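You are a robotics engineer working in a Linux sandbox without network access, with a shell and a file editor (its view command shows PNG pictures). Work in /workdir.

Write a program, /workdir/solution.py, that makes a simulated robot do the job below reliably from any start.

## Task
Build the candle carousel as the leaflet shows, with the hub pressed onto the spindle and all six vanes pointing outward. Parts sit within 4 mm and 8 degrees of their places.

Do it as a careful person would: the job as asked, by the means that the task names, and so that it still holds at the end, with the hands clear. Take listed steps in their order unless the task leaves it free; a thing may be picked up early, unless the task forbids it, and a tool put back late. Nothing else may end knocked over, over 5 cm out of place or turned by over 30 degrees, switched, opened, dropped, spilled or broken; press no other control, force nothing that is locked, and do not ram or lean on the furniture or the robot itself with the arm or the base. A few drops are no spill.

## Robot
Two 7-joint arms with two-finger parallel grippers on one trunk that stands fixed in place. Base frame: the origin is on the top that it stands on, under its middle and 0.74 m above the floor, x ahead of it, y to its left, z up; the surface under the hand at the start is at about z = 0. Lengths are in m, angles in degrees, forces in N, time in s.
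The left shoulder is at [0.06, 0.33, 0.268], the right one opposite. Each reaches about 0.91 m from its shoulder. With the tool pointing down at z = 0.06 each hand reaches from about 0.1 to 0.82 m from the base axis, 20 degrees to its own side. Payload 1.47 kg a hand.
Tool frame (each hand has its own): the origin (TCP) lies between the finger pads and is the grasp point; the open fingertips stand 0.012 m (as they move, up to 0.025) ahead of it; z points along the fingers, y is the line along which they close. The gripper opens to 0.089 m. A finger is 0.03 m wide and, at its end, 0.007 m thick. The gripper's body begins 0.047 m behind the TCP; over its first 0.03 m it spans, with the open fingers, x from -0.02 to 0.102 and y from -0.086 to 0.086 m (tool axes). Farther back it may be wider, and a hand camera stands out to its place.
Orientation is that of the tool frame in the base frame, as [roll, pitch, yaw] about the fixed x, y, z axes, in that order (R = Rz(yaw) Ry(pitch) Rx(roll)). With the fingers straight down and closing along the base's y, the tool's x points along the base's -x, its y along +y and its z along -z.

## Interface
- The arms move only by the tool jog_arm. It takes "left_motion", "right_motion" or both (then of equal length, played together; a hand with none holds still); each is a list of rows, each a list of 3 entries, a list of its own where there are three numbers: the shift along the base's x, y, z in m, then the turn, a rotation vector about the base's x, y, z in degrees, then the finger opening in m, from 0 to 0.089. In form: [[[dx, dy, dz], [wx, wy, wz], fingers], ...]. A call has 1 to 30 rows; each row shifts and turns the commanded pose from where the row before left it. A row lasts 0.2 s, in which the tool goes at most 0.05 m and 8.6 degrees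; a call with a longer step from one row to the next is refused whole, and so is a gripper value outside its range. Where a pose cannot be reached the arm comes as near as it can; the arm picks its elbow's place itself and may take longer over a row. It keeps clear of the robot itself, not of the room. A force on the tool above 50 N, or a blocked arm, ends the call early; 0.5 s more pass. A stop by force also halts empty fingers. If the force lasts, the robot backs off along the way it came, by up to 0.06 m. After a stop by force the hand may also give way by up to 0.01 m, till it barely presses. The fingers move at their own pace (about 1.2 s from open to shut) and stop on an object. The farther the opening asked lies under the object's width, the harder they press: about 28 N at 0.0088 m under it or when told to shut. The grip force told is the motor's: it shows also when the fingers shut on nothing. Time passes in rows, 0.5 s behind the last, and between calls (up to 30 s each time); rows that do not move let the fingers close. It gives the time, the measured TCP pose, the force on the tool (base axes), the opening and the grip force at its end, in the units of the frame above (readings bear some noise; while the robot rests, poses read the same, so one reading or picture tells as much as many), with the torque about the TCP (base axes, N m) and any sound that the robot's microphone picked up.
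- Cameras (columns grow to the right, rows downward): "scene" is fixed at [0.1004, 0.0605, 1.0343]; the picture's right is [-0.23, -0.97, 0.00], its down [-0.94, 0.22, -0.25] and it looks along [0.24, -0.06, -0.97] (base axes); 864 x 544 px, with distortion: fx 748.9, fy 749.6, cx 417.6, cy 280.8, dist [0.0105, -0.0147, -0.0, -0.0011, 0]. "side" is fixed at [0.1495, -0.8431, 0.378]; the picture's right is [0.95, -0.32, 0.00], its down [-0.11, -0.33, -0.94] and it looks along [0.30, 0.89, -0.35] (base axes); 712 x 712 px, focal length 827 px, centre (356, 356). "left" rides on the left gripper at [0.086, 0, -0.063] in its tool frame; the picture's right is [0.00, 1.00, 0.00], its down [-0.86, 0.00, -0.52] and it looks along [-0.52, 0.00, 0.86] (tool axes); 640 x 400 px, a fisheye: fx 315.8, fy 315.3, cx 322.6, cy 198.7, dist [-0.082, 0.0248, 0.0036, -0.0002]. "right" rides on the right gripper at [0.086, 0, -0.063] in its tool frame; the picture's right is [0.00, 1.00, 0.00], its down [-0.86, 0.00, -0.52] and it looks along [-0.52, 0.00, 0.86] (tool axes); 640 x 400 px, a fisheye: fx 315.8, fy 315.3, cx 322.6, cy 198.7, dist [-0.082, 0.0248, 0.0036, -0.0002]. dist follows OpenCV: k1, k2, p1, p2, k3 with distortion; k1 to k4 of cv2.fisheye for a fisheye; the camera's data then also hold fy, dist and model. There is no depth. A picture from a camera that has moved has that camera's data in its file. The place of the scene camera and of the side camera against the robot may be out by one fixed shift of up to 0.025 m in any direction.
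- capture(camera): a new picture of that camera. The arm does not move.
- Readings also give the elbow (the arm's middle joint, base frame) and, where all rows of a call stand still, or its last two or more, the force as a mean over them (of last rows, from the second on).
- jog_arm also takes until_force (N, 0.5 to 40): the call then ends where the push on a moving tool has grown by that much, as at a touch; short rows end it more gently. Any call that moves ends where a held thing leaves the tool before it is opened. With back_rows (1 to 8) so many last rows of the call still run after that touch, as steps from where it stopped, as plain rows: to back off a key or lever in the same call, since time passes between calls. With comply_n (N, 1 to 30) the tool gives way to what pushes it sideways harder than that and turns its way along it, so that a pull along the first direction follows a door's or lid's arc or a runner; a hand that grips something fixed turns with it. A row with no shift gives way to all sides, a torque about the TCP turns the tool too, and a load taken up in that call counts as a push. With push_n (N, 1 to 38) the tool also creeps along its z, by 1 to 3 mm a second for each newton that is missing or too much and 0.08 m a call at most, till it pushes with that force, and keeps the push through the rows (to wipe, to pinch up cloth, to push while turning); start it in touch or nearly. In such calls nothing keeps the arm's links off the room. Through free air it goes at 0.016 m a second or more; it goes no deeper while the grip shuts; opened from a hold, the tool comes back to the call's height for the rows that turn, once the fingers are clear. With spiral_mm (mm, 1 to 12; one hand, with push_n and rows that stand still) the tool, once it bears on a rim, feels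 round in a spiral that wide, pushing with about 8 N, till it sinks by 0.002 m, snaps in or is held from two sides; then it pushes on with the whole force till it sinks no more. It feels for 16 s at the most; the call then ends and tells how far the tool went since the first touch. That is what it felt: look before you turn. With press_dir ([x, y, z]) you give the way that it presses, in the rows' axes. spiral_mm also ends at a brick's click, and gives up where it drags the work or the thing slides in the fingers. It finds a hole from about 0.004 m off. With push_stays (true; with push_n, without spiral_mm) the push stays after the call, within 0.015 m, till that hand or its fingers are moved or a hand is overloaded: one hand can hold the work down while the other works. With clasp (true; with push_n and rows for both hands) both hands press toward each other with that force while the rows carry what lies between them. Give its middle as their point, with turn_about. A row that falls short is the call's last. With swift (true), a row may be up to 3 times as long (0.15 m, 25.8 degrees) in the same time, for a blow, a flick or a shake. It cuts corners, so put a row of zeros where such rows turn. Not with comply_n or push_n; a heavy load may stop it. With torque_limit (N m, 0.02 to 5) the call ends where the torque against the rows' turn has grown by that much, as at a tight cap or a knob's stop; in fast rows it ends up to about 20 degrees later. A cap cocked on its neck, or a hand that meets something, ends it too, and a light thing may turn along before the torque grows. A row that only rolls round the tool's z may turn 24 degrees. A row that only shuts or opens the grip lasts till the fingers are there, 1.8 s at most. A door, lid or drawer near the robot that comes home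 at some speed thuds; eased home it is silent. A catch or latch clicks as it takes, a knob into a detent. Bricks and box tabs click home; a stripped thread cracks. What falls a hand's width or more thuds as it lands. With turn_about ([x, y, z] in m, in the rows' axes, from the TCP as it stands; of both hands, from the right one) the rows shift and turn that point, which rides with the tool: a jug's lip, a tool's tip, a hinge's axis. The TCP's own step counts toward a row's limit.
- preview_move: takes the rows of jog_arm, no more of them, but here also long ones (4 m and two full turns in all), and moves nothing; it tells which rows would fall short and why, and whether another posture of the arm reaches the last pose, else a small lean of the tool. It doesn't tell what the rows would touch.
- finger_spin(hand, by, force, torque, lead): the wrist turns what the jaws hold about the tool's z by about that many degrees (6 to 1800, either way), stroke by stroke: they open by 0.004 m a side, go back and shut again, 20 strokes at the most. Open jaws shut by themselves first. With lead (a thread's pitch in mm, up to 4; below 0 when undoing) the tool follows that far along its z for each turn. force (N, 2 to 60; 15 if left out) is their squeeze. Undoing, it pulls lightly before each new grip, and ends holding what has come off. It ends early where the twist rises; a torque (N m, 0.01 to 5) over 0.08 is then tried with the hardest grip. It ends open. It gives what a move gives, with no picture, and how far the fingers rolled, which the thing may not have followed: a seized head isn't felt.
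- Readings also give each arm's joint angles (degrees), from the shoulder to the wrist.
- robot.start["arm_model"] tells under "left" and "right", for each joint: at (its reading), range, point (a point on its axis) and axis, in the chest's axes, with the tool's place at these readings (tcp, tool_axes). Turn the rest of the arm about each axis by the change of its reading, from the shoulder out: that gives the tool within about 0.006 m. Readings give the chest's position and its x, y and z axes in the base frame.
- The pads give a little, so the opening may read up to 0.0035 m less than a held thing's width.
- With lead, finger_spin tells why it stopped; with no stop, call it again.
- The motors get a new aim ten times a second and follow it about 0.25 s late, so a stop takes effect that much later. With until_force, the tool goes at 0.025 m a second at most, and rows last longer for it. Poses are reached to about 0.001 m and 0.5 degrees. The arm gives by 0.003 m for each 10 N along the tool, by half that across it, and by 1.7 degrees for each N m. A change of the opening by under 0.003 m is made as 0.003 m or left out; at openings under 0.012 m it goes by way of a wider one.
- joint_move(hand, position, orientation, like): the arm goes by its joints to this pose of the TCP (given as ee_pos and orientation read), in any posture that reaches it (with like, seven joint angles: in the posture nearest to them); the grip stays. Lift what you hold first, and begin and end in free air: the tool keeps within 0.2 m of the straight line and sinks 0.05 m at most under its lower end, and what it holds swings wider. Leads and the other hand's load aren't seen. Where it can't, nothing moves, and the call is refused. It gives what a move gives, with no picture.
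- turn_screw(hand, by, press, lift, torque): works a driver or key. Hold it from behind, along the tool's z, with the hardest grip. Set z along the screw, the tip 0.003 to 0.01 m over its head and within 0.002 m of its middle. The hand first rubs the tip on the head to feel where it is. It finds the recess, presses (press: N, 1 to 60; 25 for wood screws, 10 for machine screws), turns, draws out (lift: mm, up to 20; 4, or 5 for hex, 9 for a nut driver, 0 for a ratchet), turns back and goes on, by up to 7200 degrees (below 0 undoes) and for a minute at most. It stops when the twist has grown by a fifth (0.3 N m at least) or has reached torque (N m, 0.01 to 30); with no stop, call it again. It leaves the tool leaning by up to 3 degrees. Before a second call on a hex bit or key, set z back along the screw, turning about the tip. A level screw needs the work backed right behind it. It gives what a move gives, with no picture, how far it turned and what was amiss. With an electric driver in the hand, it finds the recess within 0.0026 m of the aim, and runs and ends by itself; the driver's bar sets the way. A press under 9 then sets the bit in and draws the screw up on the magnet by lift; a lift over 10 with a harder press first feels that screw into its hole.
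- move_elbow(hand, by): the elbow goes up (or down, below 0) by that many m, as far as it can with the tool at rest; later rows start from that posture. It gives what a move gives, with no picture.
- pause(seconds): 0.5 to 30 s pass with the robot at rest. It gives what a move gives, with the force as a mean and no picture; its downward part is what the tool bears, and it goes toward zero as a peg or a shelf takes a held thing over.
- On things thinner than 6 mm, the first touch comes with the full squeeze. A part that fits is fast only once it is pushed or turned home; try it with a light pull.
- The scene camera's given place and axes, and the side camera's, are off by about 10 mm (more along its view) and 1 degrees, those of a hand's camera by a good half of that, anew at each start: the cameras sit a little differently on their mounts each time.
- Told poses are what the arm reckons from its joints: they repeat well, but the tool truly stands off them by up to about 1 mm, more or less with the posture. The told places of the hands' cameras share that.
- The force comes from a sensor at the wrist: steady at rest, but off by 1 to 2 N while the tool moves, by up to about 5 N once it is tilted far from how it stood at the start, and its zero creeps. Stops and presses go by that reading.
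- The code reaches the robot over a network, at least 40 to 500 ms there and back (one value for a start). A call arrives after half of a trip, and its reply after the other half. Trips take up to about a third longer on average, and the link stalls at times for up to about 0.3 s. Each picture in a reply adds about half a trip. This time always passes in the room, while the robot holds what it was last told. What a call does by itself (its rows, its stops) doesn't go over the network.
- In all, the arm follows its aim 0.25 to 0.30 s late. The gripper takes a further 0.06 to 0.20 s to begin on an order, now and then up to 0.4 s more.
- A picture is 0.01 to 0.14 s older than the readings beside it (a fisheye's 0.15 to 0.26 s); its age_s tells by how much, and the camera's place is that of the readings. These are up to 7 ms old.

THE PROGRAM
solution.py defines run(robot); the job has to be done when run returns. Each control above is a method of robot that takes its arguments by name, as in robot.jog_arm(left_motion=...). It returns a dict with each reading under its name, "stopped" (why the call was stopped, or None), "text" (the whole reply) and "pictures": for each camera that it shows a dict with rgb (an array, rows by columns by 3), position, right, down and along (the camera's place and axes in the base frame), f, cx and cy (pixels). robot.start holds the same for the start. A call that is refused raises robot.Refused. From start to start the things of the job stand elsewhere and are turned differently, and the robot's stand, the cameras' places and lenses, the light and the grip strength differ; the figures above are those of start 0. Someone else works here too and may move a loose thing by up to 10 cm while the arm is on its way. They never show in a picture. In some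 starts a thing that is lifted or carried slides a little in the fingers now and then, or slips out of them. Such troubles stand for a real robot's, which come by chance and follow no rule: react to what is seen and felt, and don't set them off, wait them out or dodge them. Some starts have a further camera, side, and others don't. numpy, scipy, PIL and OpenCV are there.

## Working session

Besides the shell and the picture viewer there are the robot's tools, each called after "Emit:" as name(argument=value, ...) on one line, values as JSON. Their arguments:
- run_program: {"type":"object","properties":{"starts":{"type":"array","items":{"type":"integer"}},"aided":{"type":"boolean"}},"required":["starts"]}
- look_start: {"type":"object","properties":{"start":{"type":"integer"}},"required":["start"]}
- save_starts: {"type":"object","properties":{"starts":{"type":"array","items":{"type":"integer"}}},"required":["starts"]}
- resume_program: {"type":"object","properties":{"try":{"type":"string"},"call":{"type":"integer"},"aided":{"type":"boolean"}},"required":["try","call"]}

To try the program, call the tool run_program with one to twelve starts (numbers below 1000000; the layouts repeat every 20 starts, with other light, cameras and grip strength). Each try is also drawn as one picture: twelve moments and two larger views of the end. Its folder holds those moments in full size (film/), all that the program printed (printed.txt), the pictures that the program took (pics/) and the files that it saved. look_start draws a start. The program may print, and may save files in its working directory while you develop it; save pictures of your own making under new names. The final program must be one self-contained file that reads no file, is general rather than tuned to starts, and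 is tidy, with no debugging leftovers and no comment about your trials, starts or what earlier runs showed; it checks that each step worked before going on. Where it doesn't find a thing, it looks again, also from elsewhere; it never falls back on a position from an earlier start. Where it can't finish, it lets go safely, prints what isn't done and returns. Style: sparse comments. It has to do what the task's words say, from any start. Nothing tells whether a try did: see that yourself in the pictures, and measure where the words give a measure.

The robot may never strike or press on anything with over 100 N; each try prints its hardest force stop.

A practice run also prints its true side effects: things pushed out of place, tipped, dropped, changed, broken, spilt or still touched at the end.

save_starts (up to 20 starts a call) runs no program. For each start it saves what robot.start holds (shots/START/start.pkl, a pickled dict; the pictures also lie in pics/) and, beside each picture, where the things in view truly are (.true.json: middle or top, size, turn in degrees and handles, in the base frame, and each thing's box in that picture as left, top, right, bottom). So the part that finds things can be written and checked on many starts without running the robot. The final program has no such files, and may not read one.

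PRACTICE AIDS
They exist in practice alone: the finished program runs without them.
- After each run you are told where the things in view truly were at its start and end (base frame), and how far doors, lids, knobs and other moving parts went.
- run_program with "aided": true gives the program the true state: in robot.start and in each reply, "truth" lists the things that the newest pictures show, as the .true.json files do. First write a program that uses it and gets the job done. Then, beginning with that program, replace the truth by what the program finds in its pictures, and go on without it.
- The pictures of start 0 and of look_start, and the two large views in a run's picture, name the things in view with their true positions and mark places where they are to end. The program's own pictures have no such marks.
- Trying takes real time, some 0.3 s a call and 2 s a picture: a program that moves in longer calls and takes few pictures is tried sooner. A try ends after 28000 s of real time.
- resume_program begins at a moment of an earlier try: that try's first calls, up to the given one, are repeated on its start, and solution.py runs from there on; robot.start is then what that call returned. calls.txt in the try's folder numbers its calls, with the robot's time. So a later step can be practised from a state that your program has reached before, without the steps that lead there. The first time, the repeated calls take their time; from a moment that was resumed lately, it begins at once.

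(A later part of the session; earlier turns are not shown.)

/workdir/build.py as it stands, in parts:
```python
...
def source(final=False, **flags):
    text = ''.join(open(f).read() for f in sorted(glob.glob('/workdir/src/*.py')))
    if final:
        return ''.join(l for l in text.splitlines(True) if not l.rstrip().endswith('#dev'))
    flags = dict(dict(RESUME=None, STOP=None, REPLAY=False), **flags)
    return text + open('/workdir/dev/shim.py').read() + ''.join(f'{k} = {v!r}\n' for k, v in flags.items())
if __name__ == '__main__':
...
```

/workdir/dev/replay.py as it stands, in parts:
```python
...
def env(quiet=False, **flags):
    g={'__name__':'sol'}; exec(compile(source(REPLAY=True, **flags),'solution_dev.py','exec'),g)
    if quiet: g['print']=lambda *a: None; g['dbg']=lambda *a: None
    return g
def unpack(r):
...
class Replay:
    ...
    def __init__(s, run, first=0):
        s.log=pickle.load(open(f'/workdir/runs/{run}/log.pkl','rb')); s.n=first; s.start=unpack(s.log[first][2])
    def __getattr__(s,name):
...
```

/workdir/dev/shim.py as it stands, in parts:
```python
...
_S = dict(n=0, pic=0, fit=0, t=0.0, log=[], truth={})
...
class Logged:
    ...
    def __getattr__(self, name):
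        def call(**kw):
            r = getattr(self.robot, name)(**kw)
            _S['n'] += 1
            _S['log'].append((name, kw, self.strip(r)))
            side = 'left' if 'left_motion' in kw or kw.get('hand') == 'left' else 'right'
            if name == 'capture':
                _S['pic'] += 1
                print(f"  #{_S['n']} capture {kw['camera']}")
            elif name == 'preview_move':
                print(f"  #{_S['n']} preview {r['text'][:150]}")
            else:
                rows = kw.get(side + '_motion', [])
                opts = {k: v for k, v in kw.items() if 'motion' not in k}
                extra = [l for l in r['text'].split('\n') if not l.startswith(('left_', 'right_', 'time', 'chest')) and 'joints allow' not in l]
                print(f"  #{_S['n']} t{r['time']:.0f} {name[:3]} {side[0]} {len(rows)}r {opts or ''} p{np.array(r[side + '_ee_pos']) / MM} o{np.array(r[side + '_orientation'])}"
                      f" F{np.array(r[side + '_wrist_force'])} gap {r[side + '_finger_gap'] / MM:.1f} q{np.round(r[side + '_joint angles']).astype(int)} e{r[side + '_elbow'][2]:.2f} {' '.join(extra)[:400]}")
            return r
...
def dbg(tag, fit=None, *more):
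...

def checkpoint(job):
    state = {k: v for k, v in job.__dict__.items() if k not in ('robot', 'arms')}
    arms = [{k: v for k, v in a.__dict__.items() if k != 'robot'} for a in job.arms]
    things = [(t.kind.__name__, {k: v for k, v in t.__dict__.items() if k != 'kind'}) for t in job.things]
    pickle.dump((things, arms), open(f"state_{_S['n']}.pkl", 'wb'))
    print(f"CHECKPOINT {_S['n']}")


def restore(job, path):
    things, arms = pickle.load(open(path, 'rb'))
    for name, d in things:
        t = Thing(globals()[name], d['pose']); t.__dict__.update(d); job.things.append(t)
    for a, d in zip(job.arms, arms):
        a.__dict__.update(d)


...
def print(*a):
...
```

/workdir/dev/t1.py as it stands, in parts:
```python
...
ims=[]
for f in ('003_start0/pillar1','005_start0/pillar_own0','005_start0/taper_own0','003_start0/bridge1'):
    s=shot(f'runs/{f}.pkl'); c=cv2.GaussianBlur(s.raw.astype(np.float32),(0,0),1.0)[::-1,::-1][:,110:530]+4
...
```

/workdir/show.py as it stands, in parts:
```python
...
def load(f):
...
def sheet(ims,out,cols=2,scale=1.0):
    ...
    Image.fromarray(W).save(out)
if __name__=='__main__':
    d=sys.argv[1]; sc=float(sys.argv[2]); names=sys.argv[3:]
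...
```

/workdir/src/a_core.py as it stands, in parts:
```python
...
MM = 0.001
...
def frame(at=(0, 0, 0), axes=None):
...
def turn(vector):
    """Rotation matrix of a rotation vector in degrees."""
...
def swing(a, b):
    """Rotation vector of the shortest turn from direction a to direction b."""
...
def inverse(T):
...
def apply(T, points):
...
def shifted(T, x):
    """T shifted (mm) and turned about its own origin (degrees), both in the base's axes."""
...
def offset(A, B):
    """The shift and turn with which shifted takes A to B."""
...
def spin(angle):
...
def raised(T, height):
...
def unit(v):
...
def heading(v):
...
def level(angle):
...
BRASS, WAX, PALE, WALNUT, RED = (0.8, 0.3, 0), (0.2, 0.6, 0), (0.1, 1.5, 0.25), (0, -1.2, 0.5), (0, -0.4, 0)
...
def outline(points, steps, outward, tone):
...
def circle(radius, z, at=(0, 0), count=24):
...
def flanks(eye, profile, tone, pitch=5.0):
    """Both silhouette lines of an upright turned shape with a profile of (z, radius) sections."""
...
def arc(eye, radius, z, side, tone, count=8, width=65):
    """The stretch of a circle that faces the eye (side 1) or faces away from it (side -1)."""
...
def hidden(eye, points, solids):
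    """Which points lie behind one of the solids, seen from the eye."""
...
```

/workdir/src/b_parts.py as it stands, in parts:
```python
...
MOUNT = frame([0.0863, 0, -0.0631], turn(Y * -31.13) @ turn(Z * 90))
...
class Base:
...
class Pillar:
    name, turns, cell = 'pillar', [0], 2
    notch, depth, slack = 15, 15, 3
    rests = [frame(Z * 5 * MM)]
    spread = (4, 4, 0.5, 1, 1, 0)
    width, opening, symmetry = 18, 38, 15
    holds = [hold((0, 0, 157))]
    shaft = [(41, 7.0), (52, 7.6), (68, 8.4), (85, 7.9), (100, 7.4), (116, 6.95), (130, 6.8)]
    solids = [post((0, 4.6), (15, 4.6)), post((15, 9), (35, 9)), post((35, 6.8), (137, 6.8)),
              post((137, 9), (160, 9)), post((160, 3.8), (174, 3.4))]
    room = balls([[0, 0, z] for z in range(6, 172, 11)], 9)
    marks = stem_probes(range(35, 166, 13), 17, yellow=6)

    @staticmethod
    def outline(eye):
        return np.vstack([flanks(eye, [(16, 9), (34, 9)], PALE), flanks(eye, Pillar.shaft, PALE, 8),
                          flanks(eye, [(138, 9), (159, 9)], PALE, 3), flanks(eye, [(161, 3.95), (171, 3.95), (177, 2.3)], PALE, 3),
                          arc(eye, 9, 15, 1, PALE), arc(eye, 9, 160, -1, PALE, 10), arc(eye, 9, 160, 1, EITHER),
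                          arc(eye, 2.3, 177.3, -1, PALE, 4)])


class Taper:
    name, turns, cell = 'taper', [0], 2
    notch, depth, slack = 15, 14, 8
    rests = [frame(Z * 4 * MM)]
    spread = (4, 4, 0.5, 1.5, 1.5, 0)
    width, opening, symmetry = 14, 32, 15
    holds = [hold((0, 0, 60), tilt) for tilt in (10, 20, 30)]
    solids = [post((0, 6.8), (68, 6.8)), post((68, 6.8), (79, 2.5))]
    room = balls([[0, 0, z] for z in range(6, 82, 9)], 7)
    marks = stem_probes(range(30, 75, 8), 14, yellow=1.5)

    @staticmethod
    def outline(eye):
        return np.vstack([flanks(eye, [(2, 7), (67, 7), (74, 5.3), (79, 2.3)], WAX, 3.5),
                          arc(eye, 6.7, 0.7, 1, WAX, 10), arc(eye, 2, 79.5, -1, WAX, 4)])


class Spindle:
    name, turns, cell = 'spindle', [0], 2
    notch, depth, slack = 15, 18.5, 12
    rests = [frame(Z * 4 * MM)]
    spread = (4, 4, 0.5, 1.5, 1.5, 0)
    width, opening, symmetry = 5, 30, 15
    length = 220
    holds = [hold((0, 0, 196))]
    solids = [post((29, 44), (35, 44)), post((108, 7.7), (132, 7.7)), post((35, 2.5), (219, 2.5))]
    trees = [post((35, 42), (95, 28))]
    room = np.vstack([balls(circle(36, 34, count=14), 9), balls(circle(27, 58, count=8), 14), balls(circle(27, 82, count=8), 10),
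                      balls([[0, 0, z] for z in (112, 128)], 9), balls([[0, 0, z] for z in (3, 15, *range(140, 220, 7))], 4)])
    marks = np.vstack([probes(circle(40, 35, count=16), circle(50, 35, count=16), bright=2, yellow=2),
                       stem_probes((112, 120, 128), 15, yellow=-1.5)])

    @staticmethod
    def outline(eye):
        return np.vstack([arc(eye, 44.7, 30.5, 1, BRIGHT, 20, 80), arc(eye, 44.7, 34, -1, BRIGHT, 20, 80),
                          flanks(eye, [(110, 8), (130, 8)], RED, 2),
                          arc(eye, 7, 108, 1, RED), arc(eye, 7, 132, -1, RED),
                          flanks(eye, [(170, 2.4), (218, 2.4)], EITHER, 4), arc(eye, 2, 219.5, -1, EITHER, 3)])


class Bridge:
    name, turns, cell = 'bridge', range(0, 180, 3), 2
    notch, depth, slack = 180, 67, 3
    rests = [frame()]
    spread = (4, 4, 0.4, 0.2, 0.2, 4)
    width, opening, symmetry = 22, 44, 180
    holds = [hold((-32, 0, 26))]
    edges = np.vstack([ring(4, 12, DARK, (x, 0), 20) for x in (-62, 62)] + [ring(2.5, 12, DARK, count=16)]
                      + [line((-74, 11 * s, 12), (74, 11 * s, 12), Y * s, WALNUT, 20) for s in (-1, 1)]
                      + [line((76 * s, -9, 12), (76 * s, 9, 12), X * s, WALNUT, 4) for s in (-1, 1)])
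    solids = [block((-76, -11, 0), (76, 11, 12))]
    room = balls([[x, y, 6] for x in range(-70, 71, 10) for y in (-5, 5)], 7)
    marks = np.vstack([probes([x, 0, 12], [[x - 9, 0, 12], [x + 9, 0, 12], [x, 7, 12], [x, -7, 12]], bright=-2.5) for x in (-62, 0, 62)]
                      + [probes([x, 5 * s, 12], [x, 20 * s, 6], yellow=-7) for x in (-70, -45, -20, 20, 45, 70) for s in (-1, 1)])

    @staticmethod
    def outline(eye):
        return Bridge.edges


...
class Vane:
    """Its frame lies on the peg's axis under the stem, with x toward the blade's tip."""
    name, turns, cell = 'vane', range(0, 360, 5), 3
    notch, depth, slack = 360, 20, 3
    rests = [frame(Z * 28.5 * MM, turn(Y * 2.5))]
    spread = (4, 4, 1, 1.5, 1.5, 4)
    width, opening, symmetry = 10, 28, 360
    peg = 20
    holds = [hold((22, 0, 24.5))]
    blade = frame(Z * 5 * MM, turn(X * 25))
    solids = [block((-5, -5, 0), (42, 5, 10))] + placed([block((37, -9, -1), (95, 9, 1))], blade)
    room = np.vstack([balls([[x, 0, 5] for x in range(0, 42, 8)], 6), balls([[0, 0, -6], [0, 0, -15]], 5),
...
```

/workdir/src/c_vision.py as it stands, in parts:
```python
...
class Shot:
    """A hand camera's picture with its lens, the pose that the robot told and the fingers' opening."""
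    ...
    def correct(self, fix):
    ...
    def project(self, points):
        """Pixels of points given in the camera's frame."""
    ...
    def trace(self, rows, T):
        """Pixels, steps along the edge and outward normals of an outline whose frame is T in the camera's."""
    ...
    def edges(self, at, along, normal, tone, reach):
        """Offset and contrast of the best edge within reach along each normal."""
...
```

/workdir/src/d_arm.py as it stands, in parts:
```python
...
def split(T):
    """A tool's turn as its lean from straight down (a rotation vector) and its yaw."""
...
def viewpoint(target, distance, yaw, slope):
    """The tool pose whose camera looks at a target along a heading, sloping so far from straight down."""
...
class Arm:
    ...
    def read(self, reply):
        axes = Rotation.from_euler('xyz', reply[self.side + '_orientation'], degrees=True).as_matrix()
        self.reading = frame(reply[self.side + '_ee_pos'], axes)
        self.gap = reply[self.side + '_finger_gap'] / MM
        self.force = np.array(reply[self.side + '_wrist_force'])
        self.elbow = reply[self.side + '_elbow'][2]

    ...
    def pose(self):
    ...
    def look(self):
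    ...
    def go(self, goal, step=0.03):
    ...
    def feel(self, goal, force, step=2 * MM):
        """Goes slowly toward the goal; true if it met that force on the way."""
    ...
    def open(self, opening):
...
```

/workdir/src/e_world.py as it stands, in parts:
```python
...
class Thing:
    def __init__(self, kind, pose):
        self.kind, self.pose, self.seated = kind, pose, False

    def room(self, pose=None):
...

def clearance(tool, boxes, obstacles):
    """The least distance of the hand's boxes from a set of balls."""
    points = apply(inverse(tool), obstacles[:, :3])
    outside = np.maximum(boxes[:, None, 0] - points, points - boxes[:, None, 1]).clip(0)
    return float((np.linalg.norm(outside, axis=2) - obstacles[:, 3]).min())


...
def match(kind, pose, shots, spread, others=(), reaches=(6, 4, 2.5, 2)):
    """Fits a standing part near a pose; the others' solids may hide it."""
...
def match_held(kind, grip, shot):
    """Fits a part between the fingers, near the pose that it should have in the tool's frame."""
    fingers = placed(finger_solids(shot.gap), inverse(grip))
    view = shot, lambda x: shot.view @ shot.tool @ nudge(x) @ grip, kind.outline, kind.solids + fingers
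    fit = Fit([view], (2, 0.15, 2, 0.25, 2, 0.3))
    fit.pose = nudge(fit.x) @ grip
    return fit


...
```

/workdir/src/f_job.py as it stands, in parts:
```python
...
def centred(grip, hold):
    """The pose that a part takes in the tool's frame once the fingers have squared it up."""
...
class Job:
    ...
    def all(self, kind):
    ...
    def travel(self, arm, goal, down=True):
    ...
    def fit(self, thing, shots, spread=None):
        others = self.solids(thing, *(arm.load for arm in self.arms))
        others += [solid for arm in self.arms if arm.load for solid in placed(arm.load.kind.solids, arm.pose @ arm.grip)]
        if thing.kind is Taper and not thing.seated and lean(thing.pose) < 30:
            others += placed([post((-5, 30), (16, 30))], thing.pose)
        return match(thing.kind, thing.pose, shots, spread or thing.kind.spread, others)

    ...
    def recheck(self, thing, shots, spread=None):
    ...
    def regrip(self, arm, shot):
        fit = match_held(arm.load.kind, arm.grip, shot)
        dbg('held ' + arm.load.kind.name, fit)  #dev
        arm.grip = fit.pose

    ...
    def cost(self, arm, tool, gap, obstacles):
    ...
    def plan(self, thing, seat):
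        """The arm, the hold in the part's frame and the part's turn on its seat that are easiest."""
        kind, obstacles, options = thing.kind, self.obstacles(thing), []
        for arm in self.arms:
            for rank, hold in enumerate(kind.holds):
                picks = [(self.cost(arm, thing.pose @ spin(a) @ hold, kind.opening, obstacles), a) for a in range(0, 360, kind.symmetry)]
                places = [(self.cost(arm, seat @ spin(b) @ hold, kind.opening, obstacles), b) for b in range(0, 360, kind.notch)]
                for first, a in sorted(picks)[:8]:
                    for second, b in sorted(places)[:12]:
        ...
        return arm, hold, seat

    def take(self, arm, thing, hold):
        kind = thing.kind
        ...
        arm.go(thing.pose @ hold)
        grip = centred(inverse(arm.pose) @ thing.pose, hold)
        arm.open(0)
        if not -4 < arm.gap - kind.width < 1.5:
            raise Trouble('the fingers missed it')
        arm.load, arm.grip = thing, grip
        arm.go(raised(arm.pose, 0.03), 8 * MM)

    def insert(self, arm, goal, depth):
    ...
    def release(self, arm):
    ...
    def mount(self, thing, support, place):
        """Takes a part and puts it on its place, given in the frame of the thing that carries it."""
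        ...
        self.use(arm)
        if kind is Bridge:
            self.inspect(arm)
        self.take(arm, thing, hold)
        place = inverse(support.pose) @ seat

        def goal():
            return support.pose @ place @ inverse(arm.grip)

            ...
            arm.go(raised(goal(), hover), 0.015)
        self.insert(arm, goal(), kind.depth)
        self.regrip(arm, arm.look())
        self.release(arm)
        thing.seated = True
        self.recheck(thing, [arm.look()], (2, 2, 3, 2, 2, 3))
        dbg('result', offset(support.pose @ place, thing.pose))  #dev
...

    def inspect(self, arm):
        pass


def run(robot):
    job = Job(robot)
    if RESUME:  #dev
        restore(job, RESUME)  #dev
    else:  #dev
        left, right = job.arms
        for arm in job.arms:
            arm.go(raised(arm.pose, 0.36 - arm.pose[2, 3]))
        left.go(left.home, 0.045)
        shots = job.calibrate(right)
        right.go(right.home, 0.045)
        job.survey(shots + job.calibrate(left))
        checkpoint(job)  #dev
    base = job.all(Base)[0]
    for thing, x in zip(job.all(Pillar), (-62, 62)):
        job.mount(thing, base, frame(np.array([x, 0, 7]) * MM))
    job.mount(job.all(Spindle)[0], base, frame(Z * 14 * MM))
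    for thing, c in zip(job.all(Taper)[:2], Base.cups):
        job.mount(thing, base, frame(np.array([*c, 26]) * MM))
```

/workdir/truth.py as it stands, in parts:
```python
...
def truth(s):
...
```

View /workdir/v/s.png

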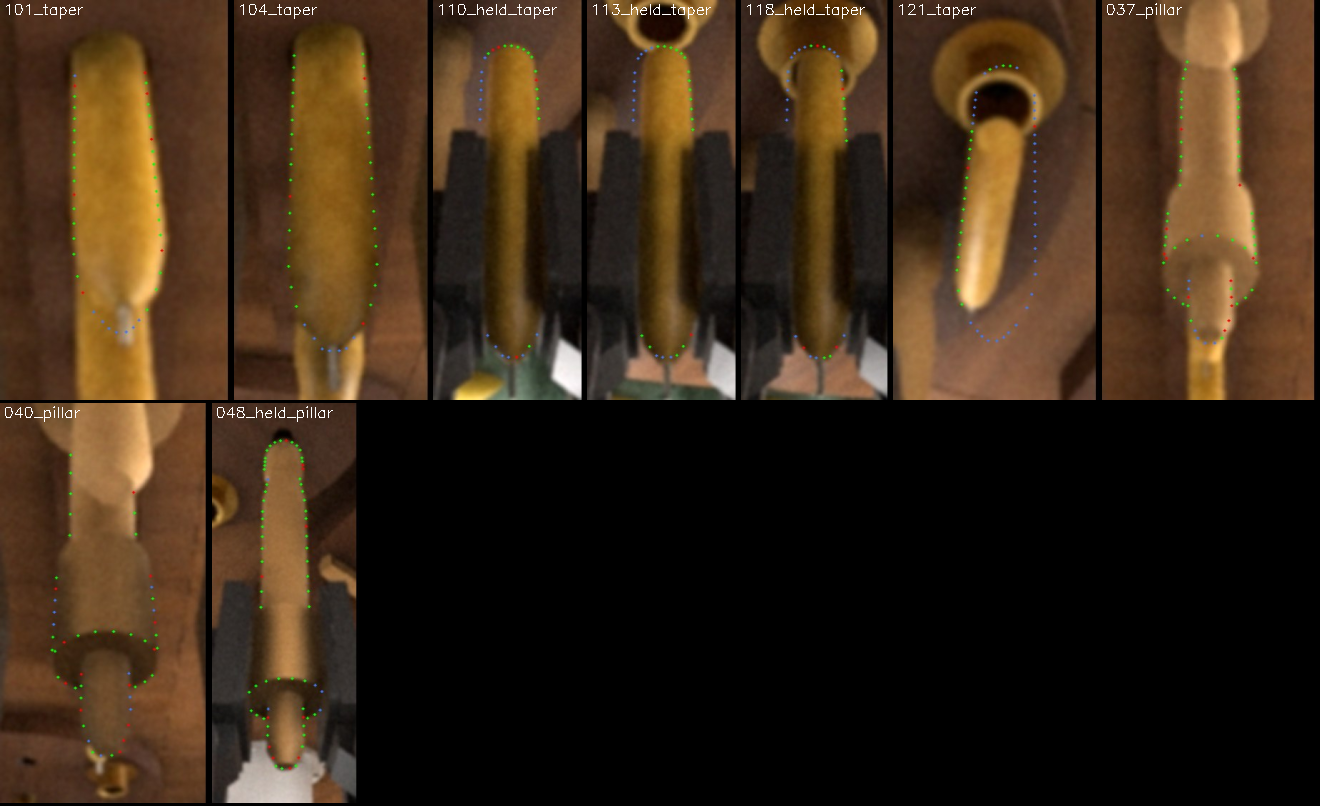

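```bash
cd /workdir && grep -h -A0 taper shots/0/pics/000_scene.true.json | head -c 600; python3 - <<'EOF'
import sys; sys.path.insert(0,'/workdir/dev')
from replay import *
from show import sheet,load
from truth import truth
for t in truth(0): 
    if t['name'] in('beeswax taper','pillar','tree spindle','vane'): print(t['name'],t['size'],t['foot_top_z'])
R=Replay('007_start0')
ims=[]
for n,box in ((121,(250,40,390,260)),(118,(250,100,390,320)),(113,(250,80,390,300))):
    im=unpack(R.log[n][2])['pictures']['left']['rgb']; ims.append(np.clip(im[box[1]:box[3],box[0]:box[2]]*1.3,0,255).astype(np.uint8))
sheet(ims,'v/s.png',3,3.5)
EOF
```

```text
{"time_s": 0.0, "things": [{"name": "carousel base", "centre": [0.386, -0.025, 0.02], "size": [0.204, 0.204, 0.04], "yaw": -96.0, "tilt": 0, "foot_top_z": [0.0, 0.04], "box": [345, 182, 494, 328]}, {"name": "pillar", "centre": [0.44, 0.385, 0.094], "size": [0.018, 0.018, 0.177], "yaw": -90.0, "tilt": 0, "foot_top_z": [0.005, 0.182], "box": [58, 244, 121, 287]}, {"name": "pillar", "centre": [0.44, 0.335, 0.094], "size": [0.018, 0.018, 0.177], "yaw": -90.0, "tilt": 0, "foot_top_z": [0.005, 0.182], "box": [102, 235, 158, 280]}, {"name": "beeswax taper", "centre": [0.44, 0.28, 0.044], "size": [0.0beeswax taper [0.014, 0.014, 0.08] [0.004, 0.084]
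beeswax taper [0.014, 0.014, 0.08] [0.004, 0.084]
beeswax taper [0.014, 0.014, 0.08] [0.004, 0.084]
beeswax taper [0.014, 0.014, 0.08] [0.004, 0.084]
pillar [0.018, 0.018, 0.177] [0.005, 0.182]
pillar [0.018, 0.018, 0.177] [0.005, 0.182]
tree spindle [0.088, 0.088, 0.22] [0.004, 0.224]
vane [0.101, 0.039, 0.031] [0.008, 0.044]
vane [0.101, 0.039, 0.031] [0.008, 0.044]
vane [0.101, 0.039, 0.031] [0.008, 0.044]
vane [0.101, 0.039, 0.031] [0.008, 0.044]
vane [0.101, 0.039, 0.031] [0.008, 0.044]
vane [0.101, 0.039, 0.031] [0.008, 0.044]
```

View /workdir/v/s.png

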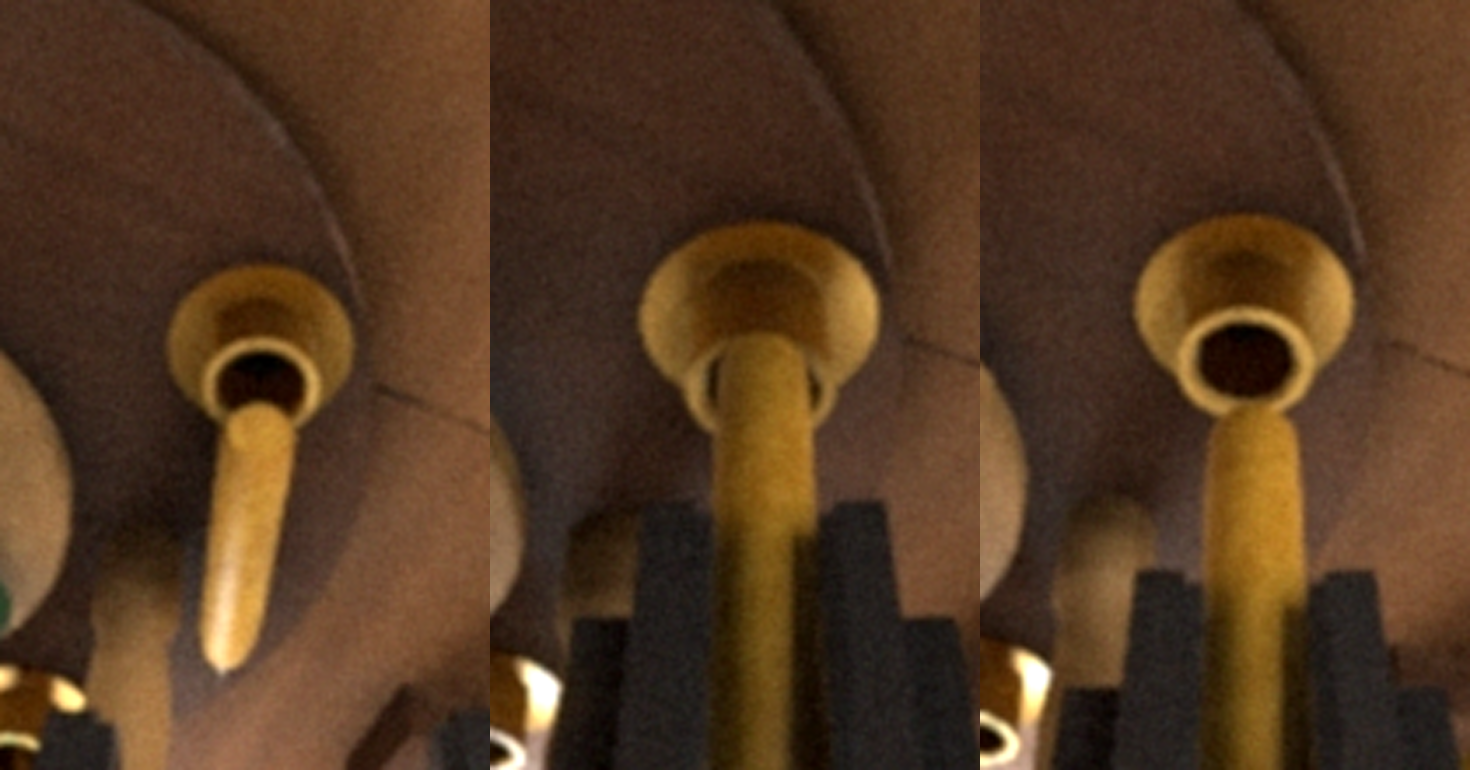

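```bash
cd /workdir/dev && cat > t5.py <<'EOF'
from replay import *
g=env(quiet=True); globals().update({k:v for k,v in g.items() if k not in('print','__name__')})
from show import sheet,load
things,arms=pickle.load(open('/workdir/runs/007_start0/state_35.pkl','rb'))
FIX={a['side']:a['fix'] for a in arms}
def shot(f):
    r=pickle.load(open('/workdir/runs/'+f+'.pkl','rb')); side=list(r['pictures'])[0]
    s=Shot(r['pictures'][side],r['pose'][2]/MM); s.correct(FIX[side]); return s
def ortho(s,T,u,v,k=8,face=True,gain=1.3):
    e=apply(inverse(T),s.pose[:3,3]); a=level(heading(e)+90) if face else X
    U,V=np.meshgrid(np.arange(u[0],u[1],1/k),np.arange(v[1],v[0],-1/k))
    P=(U[...,None]*a+V[...,None]*Z)*MM
    im=np.clip(cv2.remap(s.rgb,*[s.project(apply(s.view@T,P))[...,i].astype(np.float32) for i in (0,1)],cv2.INTER_CUBIC)*gain,0,255).astype(np.uint8)
    for z in range(int(np.ceil(v[0]/5))*5,int(v[1]),5):
        y=int((v[1]-z)*k); cv2.putText(im,str(z),(0,y+4),0,0.4,(255,255,255),1)
        for x in range(int(np.ceil(u[0]/5))*5,int(u[1]),5): cv2.circle(im,(int((x-u[0])*k),y),1,(0,255,255),-1)
    return im
if __name__=='__main__':
    own=shot('005_start0/taper_own0'); grip=shot('005_start0/taper_grip')
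    G=inverse(grip.tool)@frame([0.44,0.154,0.004]); print(G[:3,3]*1e3)
    ims=[ortho(shot('005_start0/taper_0'),own.tool@G,(-15,15),(-8,95))]
    for f in ('taper1','taper2'):
        s=shot('003_start0/'+f); print(s.pose[:3,3])
        for y in (0.154,0.196): ims.append(ortho(s,frame([0.4395,y,0.0035]),(-15,15),(-8,95)))
    sheet(ims,'/workdir/v/s.png',5,1)
EOF
python3 t5.py
```

```text
[ 0.42 -0.42 60.44]
[0.35 0.19 0.2 ]
[0.31 0.19 0.16]
```

View /workdir/v/s.png

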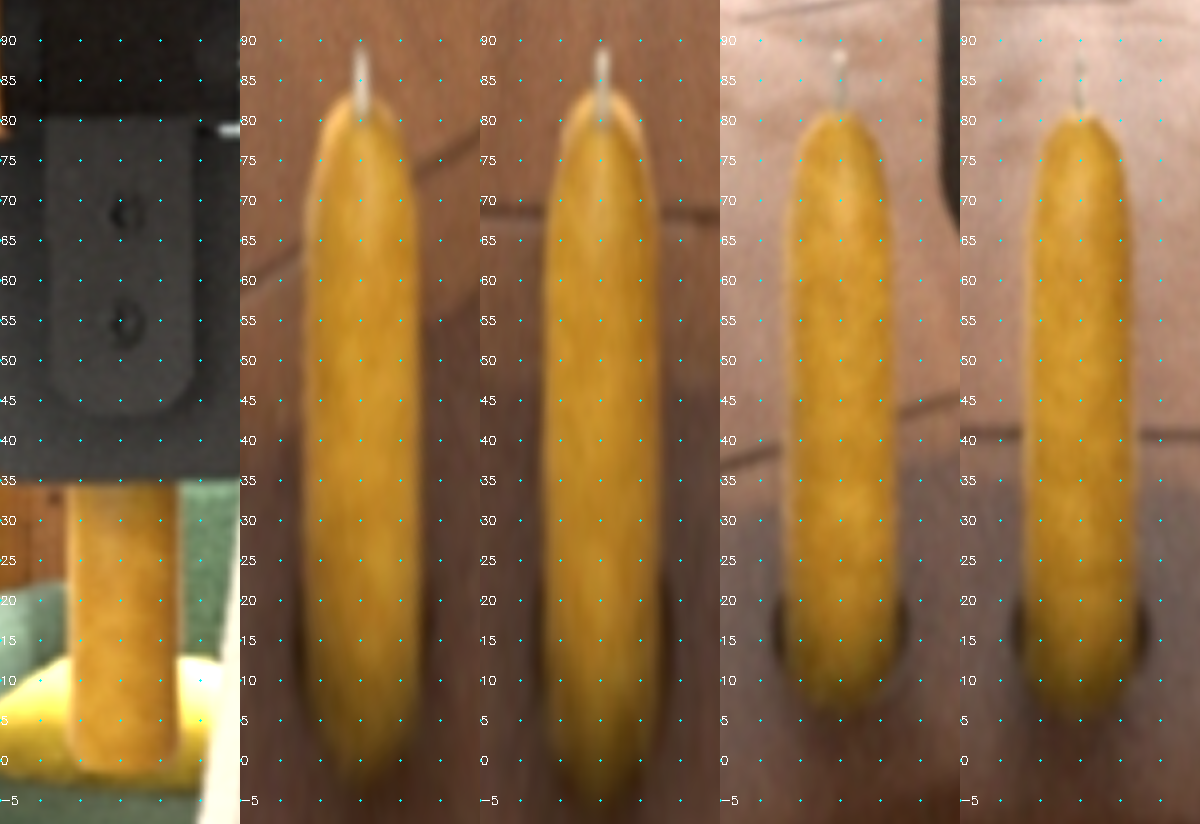

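```bash
cd /workdir/dev && cat > t6.py <<'EOF'
from t5 import *
R=Replay('007_start0')
def logged(n,R=R,FIX=FIX):
    side=R.log[n][1]['camera']; k=n
    while side+'_finger_gap' not in R.log[k][2]: k-=1
    s=Shot(unpack(R.log[n][2])['pictures'][side],R.log[k][2][side+'_finger_gap']/MM); s.correct(FIX[side]); return s
def radii(s,T,zs,r,tone):
    e=apply(inverse(T),s.pose[:3,3]); out=[]
    for z in zs:
        rows=flanks(e,[(z-1,r),(z+1,r)],tone); at,al,no=s.trace(rows,s.view@T)
        if hidden(s.pose[:3,3],apply(T,rows[:,:3]),s.fingers).any(): out.append('   --    '); continue
        off,c=s.edges(at,al,no,rows[:,9:],5)
        px=np.linalg.norm(s.project(apply(s.view@T,rows[:,:3]+rows[:,6:9]*MM))-at,axis=1)
        out.append('%.1f/%.1f  '%tuple(r+off/px))
    print(' '.join(out))
if __name__=='__main__':
    zs=range(2,76,6); print(' '.join('%-9d'%z for z in zs))
    s104=logged(104)
    def reading(n,side='left'):
        r=R.log[n][2]; return frame(r[side+'_ee_pos'],Rotation.from_euler('xyz',r[side+'_orientation'],degrees=True).as_matrix())
    tool=shifted(reading(106),offset(reading(103),s104.tool)); P=frame([0.4392,0.2795,0.0035])
    G=inverse(tool)@P; G[1,3]=0; print(G[:3,3]*1e3)
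    for tone in (WAX,(1,0,0)):
        for n in (110,113): s=logged(n); radii(s,s.tool@G,zs,6.7,tone)
        own=shot('005_start0/taper_own0'); grip=shot('005_start0/taper_grip'); G2=inverse(grip.tool)@frame([0.4395,0.154,0.0035]); G2[1,3]=0
        for f in ('taper_own0','taper_held'): s=shot('005_start0/'+f); radii(s,s.tool@G2,zs,6.7,tone)
        radii(shot('005_start0/taper_0'),own.tool@G2,zs,6.7,tone)
        for f in ('taper1','taper2'): radii(shot('003_start0/'+f),frame([0.4395,0.196,0.0035]),zs,6.7,tone)
        for n in (101,104): radii(logged(n),P,zs,6.7,tone)
        print()
    ims=[]
    for n in (110,113):
        s=logged(n); im=np.clip(s.rgb*1.4,0,255).astype(np.uint8); k=4; im=cv2.resize(im[120:400,270:390],None,fx=k,fy=k,interpolation=cv2.INTER_CUBIC)
        T=s.tool@G; rows=Taper.outline(apply(inverse(T),s.pose[:3,3]))
        for a in s.project(apply(s.view@T,rows[:,:3])): cv2.circle(im,tuple(np.round((a-[270,120]+.5)*k-.5).astype(int)),2,(0,255,0),-1)
        ims.append(im)
    sheet(ims,'/workdir/v/s.png',2,0.8)
EOF
python3 t6.py
```

```text
2         8         14        20        26        32        38        44        50        56        62        68        74       
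[ 8.28  0.   59.27]
5.8/6.0   5.6/5.8   6.2/5.8   5.9/5.8      --        --        --        --        --        --        --        --        --    
5.9/5.5   5.8/5.8   5.9/5.9   5.7/5.8      --        --        --        --        --        --        --        --        --    
5.8/6.3   6.0/6.1   6.0/6.2      --        --        --        --        --        --        --        --        --        --    
5.8/6.5   6.0/6.4   5.9/6.6      --        --        --        --        --        --        --        --        --        --    
4.5/4.9   5.0/5.2   5.6/5.4   6.1/6.5   6.1/6.2   6.2/6.2   6.1/7.3   4.8/6.6   8.2/7.7   8.8/8.9   8.3/9.3   9.3/8.4   6.7/8.9  
5.3/6.3   7.2/6.8   7.1/6.0   6.8/7.3   6.8/7.1   6.6/6.5   6.7/7.2   6.5/7.0   7.1/7.1   6.5/6.9   6.7/6.8   6.5/7.0   5.3/5.7  
8.8/7.0   5.2/3.6   7.0/6.8   6.8/6.5   6.6/6.4   6.4/6.3   6.7/6.6   6.5/6.2   6.9/6.3   6.5/6.6   6.2/6.0   6.3/5.6   5.4/4.9  
4.4/3.7   5.8/7.2   8.0/8.3   7.9/7.8   7.7/6.7   6.6/6.8   6.5/7.3   6.9/6.8   6.2/7.0   6.4/7.4   6.8/6.6   6.6/7.1   5.9/6.6  
7.1/7.8   5.6/4.9   6.3/7.0   6.9/7.1   7.6/6.6   6.5/7.2   7.2/7.0   6.8/6.5   6.8/6.7   7.0/6.6   6.9/6.9   6.8/6.6   5.9/5.5  

5.9/5.9   6.0/6.4   6.2/6.2   6.0/6.0      --        --        --        --        --        --        --        --        --    
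5.9/5.9   6.0/6.1   6.2/6.1   6.0/6.1      --        --        --        --        --        --        --        --        --    
5.9/6.3   6.1/6.4   6.2/6.2      --        --        --        --        --        --        --        --        --        --    
5.9/6.3   6.1/6.4   6.2/6.2      --        --        --        --        --        --        --        --        --        --    
6.3/5.3   8.4/5.3   7.1/5.3   6.7/8.1   6.7/5.2   6.7/4.7   7.6/6.3   6.6/6.2   8.6/9.0   8.7/8.9   8.7/8.9   9.4/8.9   9.4/8.8  
5.9/6.3   6.4/6.9   6.8/7.0   6.7/7.3   6.8/7.1   6.8/7.4   7.2/7.4   7.0/7.3   6.8/7.1   6.9/7.0   6.9/6.8   6.6/7.4   5.7/6.4  
3.2/3.2   4.7/3.3   6.8/6.3   6.7/6.5   7.4/4.0   7.0/4.8   7.3/3.8   7.3/4.3   7.6/4.2   7.6/3.9   7.4/4.0   7.6/4.1   8.0/8.5  
6.5/6.7   6.5/5.4   7.2/7.3   7.1/7.3   7.2/7.3   7.2/7.2   7.2/7.3   7.3/7.3   7.0/7.3   7.2/7.3   7.3/7.3   7.0/6.9   5.9/6.8  
4.3/4.3   5.8/7.6   7.3/7.0   7.5/7.1   7.5/6.9   7.3/7.1   7.4/7.0   7.4/6.9   7.2/6.9   5.0/6.2   6.8/7.2   5.3/5.6   5.0/5.2  
```

View /workdir/v/s.png

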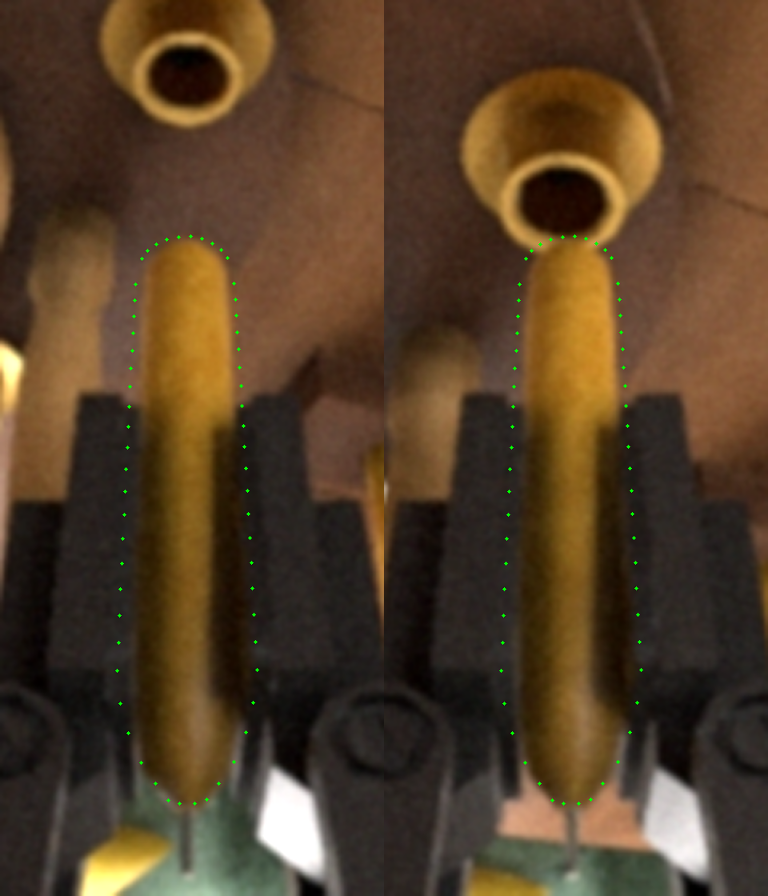

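```bash
cd /workdir && python3 - <<'EOF'
s=open('src/b_parts.py').read()
s=s.replace("""flanks(eye, [(2, 7), (67, 7), (74, 5.3), (79, 2.3)], WAX, 3.5),
                          arc(eye, 6.7, 0.7, 1, WAX, 10)""","""flanks(eye, [(2, 6.4), (14, 6.7), (66, 6.7), (74, 5.3), (79, 2.3)], WAX, 3.5),
                          arc(eye, 6.4, 0.9, 1, WAX, 10)""")
s=s.replace("spread = (4, 4, 0.5, 1, 1, 0)","spread = (4, 4, 0.4, 0.2, 0.2, 0)").replace("spread = (4, 4, 0.5, 1.5, 1.5, 0)","spread = (4, 4, 0.4, 0.3, 0.3, 0)")
s=s.replace("notch, depth, slack = 15, 15, 3","notch, depth, slack, squeeze = 15, 15, 5, 0")
s=s.replace("notch, depth, slack = 15, 14, 8\n    rests = [frame(Z * 4","notch, depth, slack, squeeze = 15, 14, 10, 12.4\n    rests = [frame(Z * 4")
s=s.replace("notch, depth, slack = 15, 18.5, 12","notch, depth, slack, squeeze = 15, 26.5, 5, 0")
s=s.replace("notch, depth, slack = 180, 67, 3","notch, depth, slack, squeeze = 180, 59, 5, 0")
s=s.replace("notch, depth, slack = 15, 14, 8","notch, depth, slack, squeeze = 15, 14, 8, 0")
s=s.replace("notch, depth, slack = 360, 20, 3","notch, depth, slack, squeeze = 360, 20, 5, 0")
open('src/b_parts.py','w').write(s)

s=open('src/e_world.py').read()
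s=s.replace("""        self.kind, self.pose, self.seated = kind, pose, False
""","""        self.kind, self.pose, self.rest, self.seated = kind, pose, pose, False

    def settled(self):
        \"\"\"The pose at which the part would rest in its present place.\"\"\"
        axes = turn(swing(self.pose[:3, :3] @ self.rest[2, :3], Z)) @ self.pose[:3, :3]
        return frame([*self.pose[:2, 3], self.rest[2, 3]], axes)
""")
s=s.replace("(2, 0.15, 2, 0.25, 2, 0.3))","(0.7, 0.15, 0.7, 0.25, 0.5, 0.3))")
s=s.replace("def clearance(",'''def overlap(eye, a, b):
    """The share of the balls a that another ball lies before or behind, seen from the eye."""
    (ua, ra), (ub, rb) = ((unit(s[:, :3] - eye), s[:, 3] / np.linalg.norm(s[:, :3] - eye, axis=1)) for s in (a, b))
    return float(np.mean((np.linalg.norm(ua[:, None] - ub, axis=2) < ra[:, None] + rb).any(axis=1)))


def clearance(''')
open('src/e_world.py','w').write(s)

s=open('src/f_job.py').read()
s=s.replace("return match(thing.kind, thing.pose, shots, spread or thing.kind.spread, others)","return match(thing.kind, thing.settled(), shots, spread or thing.kind.spread, others)")
s=s.replace("match_held(arm.load.kind, arm.grip, shot)","match_held(arm.load.kind, arm.taken, shot)")
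s=s.replace("arm.load, arm.grip = thing, grip","arm.load, arm.grip, arm.taken = thing, grip, grip")
s=s.replace("grip = centred(inverse(arm.pose) @ thing.pose, hold)\n        arm.open(0)","grip = centred(inverse(arm.pose) @ thing.pose, hold)\n        arm.open(kind.squeeze)")
s=s.replace("picks = [(self.cost(arm, thing.pose @ spin(a) @ hold, kind.opening, obstacles), a) for a in range(0, 360, kind.symmetry)]",
"""picks = [(self.cost(arm, tool, kind.opening, obstacles) + 0.4 * overlap((tool @ MOUNT)[:3, 3], thing.room(), obstacles), a)
                         for a in range(0, 360, kind.symmetry) for tool in [thing.pose @ spin(a) @ hold]]""")
s=s.replace("        thing.seated = True\n","        thing.seated, thing.rest = True, support.pose @ place\n")
s=s.replace("        self.insert(arm, goal(), kind.depth)\n","""        if kind is Bridge:
            self.thread(arm, goal())
        elif kind is Hub:
            return self.probe(arm, goal())
        else:
            self.insert(arm, goal(), kind.depth)
""")
s=s.replace("""    def inspect(self, arm):
        pass
""","""    def inspect(self, arm):
        base = self.all(Base)[0]
        shots = []
        arm.opening = 70
        for yaw in (20, 140):
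            self.travel(arm, viewpoint(apply(base.pose, Z * 0.19), 0.18, yaw * arm.sign, 42))
            shots.append(arm.look())
        self.recheck(base, shots)
        for thing in self.all(Pillar) + self.all(Spindle):
            local = inverse(base.pose) @ thing.pose
            thing.pose = thing.rest = base.pose @ (frame(Z * 6 * MM) if thing.kind is Spindle else frame(np.array([62 * np.sign(local[0, 3]), 0, 7]) * MM))
            self.recheck(thing, shots, (0.3, 0.3, 0.4, 2, 2, 0))
            dbg('top', apply(inverse(base.pose) @ thing.pose, Z * (0.22 if thing.kind is Spindle else 0.177)) / MM)  #dev

    def thread(self, arm, goal):
        base, spindle = self.all(Base)[0], self.all(Spindle)[0]
        tip = apply(spindle.pose, Z * 0.22) - apply(spindle.pose, [0, 0, 0])
        over = frame(tip * [1, 1, 0]) @ goal
        for height in (8, 4, 1.5):
            arm.go(raised(over, (59 + height) * MM))
        print(arm.feel(raised(over, 45 * MM), 4, 1.5 * MM))
        arm.look()
        self.insert(arm, goal, 17)

    def probe(self, arm, goal):
        for height in (8, 4, 1.5):
            arm.go(raised(goal, (14 + height) * MM))
        for force in (4, 6, 6, 6, 6, 6):
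            arm.feel(raised(goal, -14 * MM), force, 1.5 * MM)
            dbg('probe', offset(goal, arm.pose), arm.force, arm.pose @ arm.grip)
        self.regrip(arm, arm.look())
        thing = arm.load
        self.release(arm)
        thing.seated, thing.rest = True, thing.pose
        self.recheck(thing, [arm.look()], (2, 2, 3, 2, 2, 3))
        checkpoint(self)  #dev
""")
a=s.index("    base = job.all(Base)[0]\n    for thing, x")
s=s[:a]+"""    base = job.all(Base)[0]
    steps = [(thing, frame(np.array([x, 0, 7]) * MM)) for thing, x in zip(job.all(Pillar), (-62, 62))]
    steps += [(job.all(Spindle)[0], frame(Z * 6 * MM)), (job.all(Bridge)[0], frame(Z * 167 * MM))]
    steps += [(thing, frame(np.array([*c, 26]) * MM)) for thing, c in zip(job.all(Taper), Base.cups)]
    steps += [(job.all(Hub)[0], frame(Z * 212 * MM))]
    for thing, place in steps:
        if not thing.seated:
            job.mount(thing, base, place)
"""
open('src/f_job.py','w').write(s)
s=open('dev/shim.py').read()
s=s.replace("t = Thing(globals()[name], d['pose']); t.__dict__.update(d);","t = Thing(globals()[name], d['pose']); t.__dict__.update(d)\n        if 'rest' not in d: t.rest = frame(t.pose[:3, 3]) if t.seated else t.kind.rests[0]\n       ")
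s=s.replace("gap {r[side + '_finger_gap'] / MM:.1f}","gap {r[side + '_finger_gap'] / MM:.1f}/{r[side + '_grasp_force']:.0f}")
s=s.replace("""    for a, d in zip(job.arms, arms):
        a.__dict__.update(d)""","""    for a, d in zip(job.arms, arms):
        a.__dict__.update(d)
    _S['n'] = int(path.split('_')[-1][:-4])""")
open('dev/shim.py','w').write(s)
EOF
python3 build.py RESUME=/workdir/runs/007_start0/state_98.pkl; sed -n 96,100p runs/007_start0/calls.txt
```

```text
1165 lines
96 232.5 s jog_arm
97 235.1 s jog_arm
98 235.4 s capture
99 243.0 s jog_arm
100 246.6 s jog_arm
```

```bash
cd /workdir && python3 - <<'EOF'
s=open('dev/shim.py').read()
s=s.replace("def checkpoint(job):\n","def checkpoint(job):\n    job.robot.pause(seconds=0.5)\n")
s=s.replace("            elif name == 'preview_move':","            elif name == 'pause':\n                pass\n            elif name == 'preview_move':")
open('dev/shim.py','w').write(s)
EOF
cp runs/007_start0/state_98.pkl runs/007_start0/state_97.pkl; python3 build.py RESUME=/workdir/runs/007_start0/state_97.pkl
```

```text
1168 lines
```

Emit:
resume_program(try="runs/007_start0", call=97, aided=true)

```text
start 0: the program ran to its end; ended at 506 s after 123 calls; force stops 0; side effects: none; picture: runs/008_start0/film.png
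truly, at the start (base frame, m): carousel base middle [0.386, -0.025, 0.02], turned -96.0 degrees; pillar middle [0.44, 0.385, 0.094], turned -90.0 degrees; pillar middle [0.44, 0.335, 0.094], turned -90.0 degrees; beeswax taper middle [0.44, 0.28, 0.044], turned -90.0 degrees; beeswax taper middle [0.44, 0.238, 0.044], turned -90.0 degrees; beeswax taper middle [0.44, 0.196, 0.044], turned -90.0 degrees; beeswax taper middle [0.44, 0.154, 0.044], turned -90.0 degrees; tree spindle middle [0.295, 0.35, 0.114], turned -90.0 degrees; top bridge middle [0.236, 0.236, 0.006], turned -31.0 degrees; vane middle [0.273, -0.206, 0.026], turned -90.0 degrees; vane middle [0.335, -0.206, 0.026], turned -90.0 degrees; vane middle [0.397, -0.206, 0.026], turned -90.0 degrees; vane middle [0.273, -0.348, 0.026], turned -90.0 degrees; vane middle [0.335, -0.348, 0.026], turned -90.0 degrees; vane middle [0.397, -0.348, 0.026], turned -90.0 degrees; vane hub middle [0.177, 0.053, 0.021], turned -120.0 degrees
truly, at the end (base frame, m): carousel base middle [0.386, -0.025, 0.02], turned -96.0 degrees; pillar middle [0.393, 0.037, 0.096], turned -141.0 degrees; pillar middle [0.379, -0.086, 0.096], turned -141.0 degrees; beeswax taper middle [0.335, 0.039, 0.062], turned 21.0 degrees; beeswax taper middle [0.45, 0.027, 0.062], turned -21.0 degrees; beeswax taper middle [0.437, -0.089, 0.062], turned -33.0 degrees; beeswax taper middle [0.322, -0.076, 0.062], turned 177.0 degrees; tree spindle middle [0.386, -0.025, 0.116], turned -141.0 degrees; top bridge middle [0.386, -0.025, 0.172], turned 84.0 degrees; vane middle [0.273, -0.206, 0.026], turned -90.0 degrees; vane middle [0.335, -0.206, 0.026], turned -90.0 degrees; vane middle [0.397, -0.206, 0.026], turned -90.0 degrees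; vane middle [0.273, -0.348, 0.026], turned -90.0 degrees; vane middle [0.335, -0.348, 0.026], turned -90.0 degrees; vane middle [0.397, -0.348, 0.026], turned -90.0 degrees; vane hub middle [0.214, 0.015, 0.021], turned -119.0 degrees
False
Traceback (most recent call last):
  File "solution.py", line 1158, in run
    _run(Logged(robot))
    ~~~~^^^^^^^^^^^^^^^
  File "solution.py", line 1044, in run
    job.mount(thing, base, place)
    ~~~~~~~~~^^^^^^^^^^^^^^^^^^^^
  File "solution.py", line 957, in mount
    self.take(arm, thing, hold)
    ~~~~~~~~~^^^^^^^^^^^^^^^^^^
  File "solution.py", line 924, in take
    self.recheck(thing, [arm.look()])
    ~~~~~~~~~~~~^^^^^^^^^^^^^^^^^^^^^
  File "solution.py", line 887, in recheck
    raise Trouble(f'the {thing.kind.name} is not where it was')
<run_path>.Trouble: the hub is not where it was

calls 220 pics 32 wall 279 cpu 6
```

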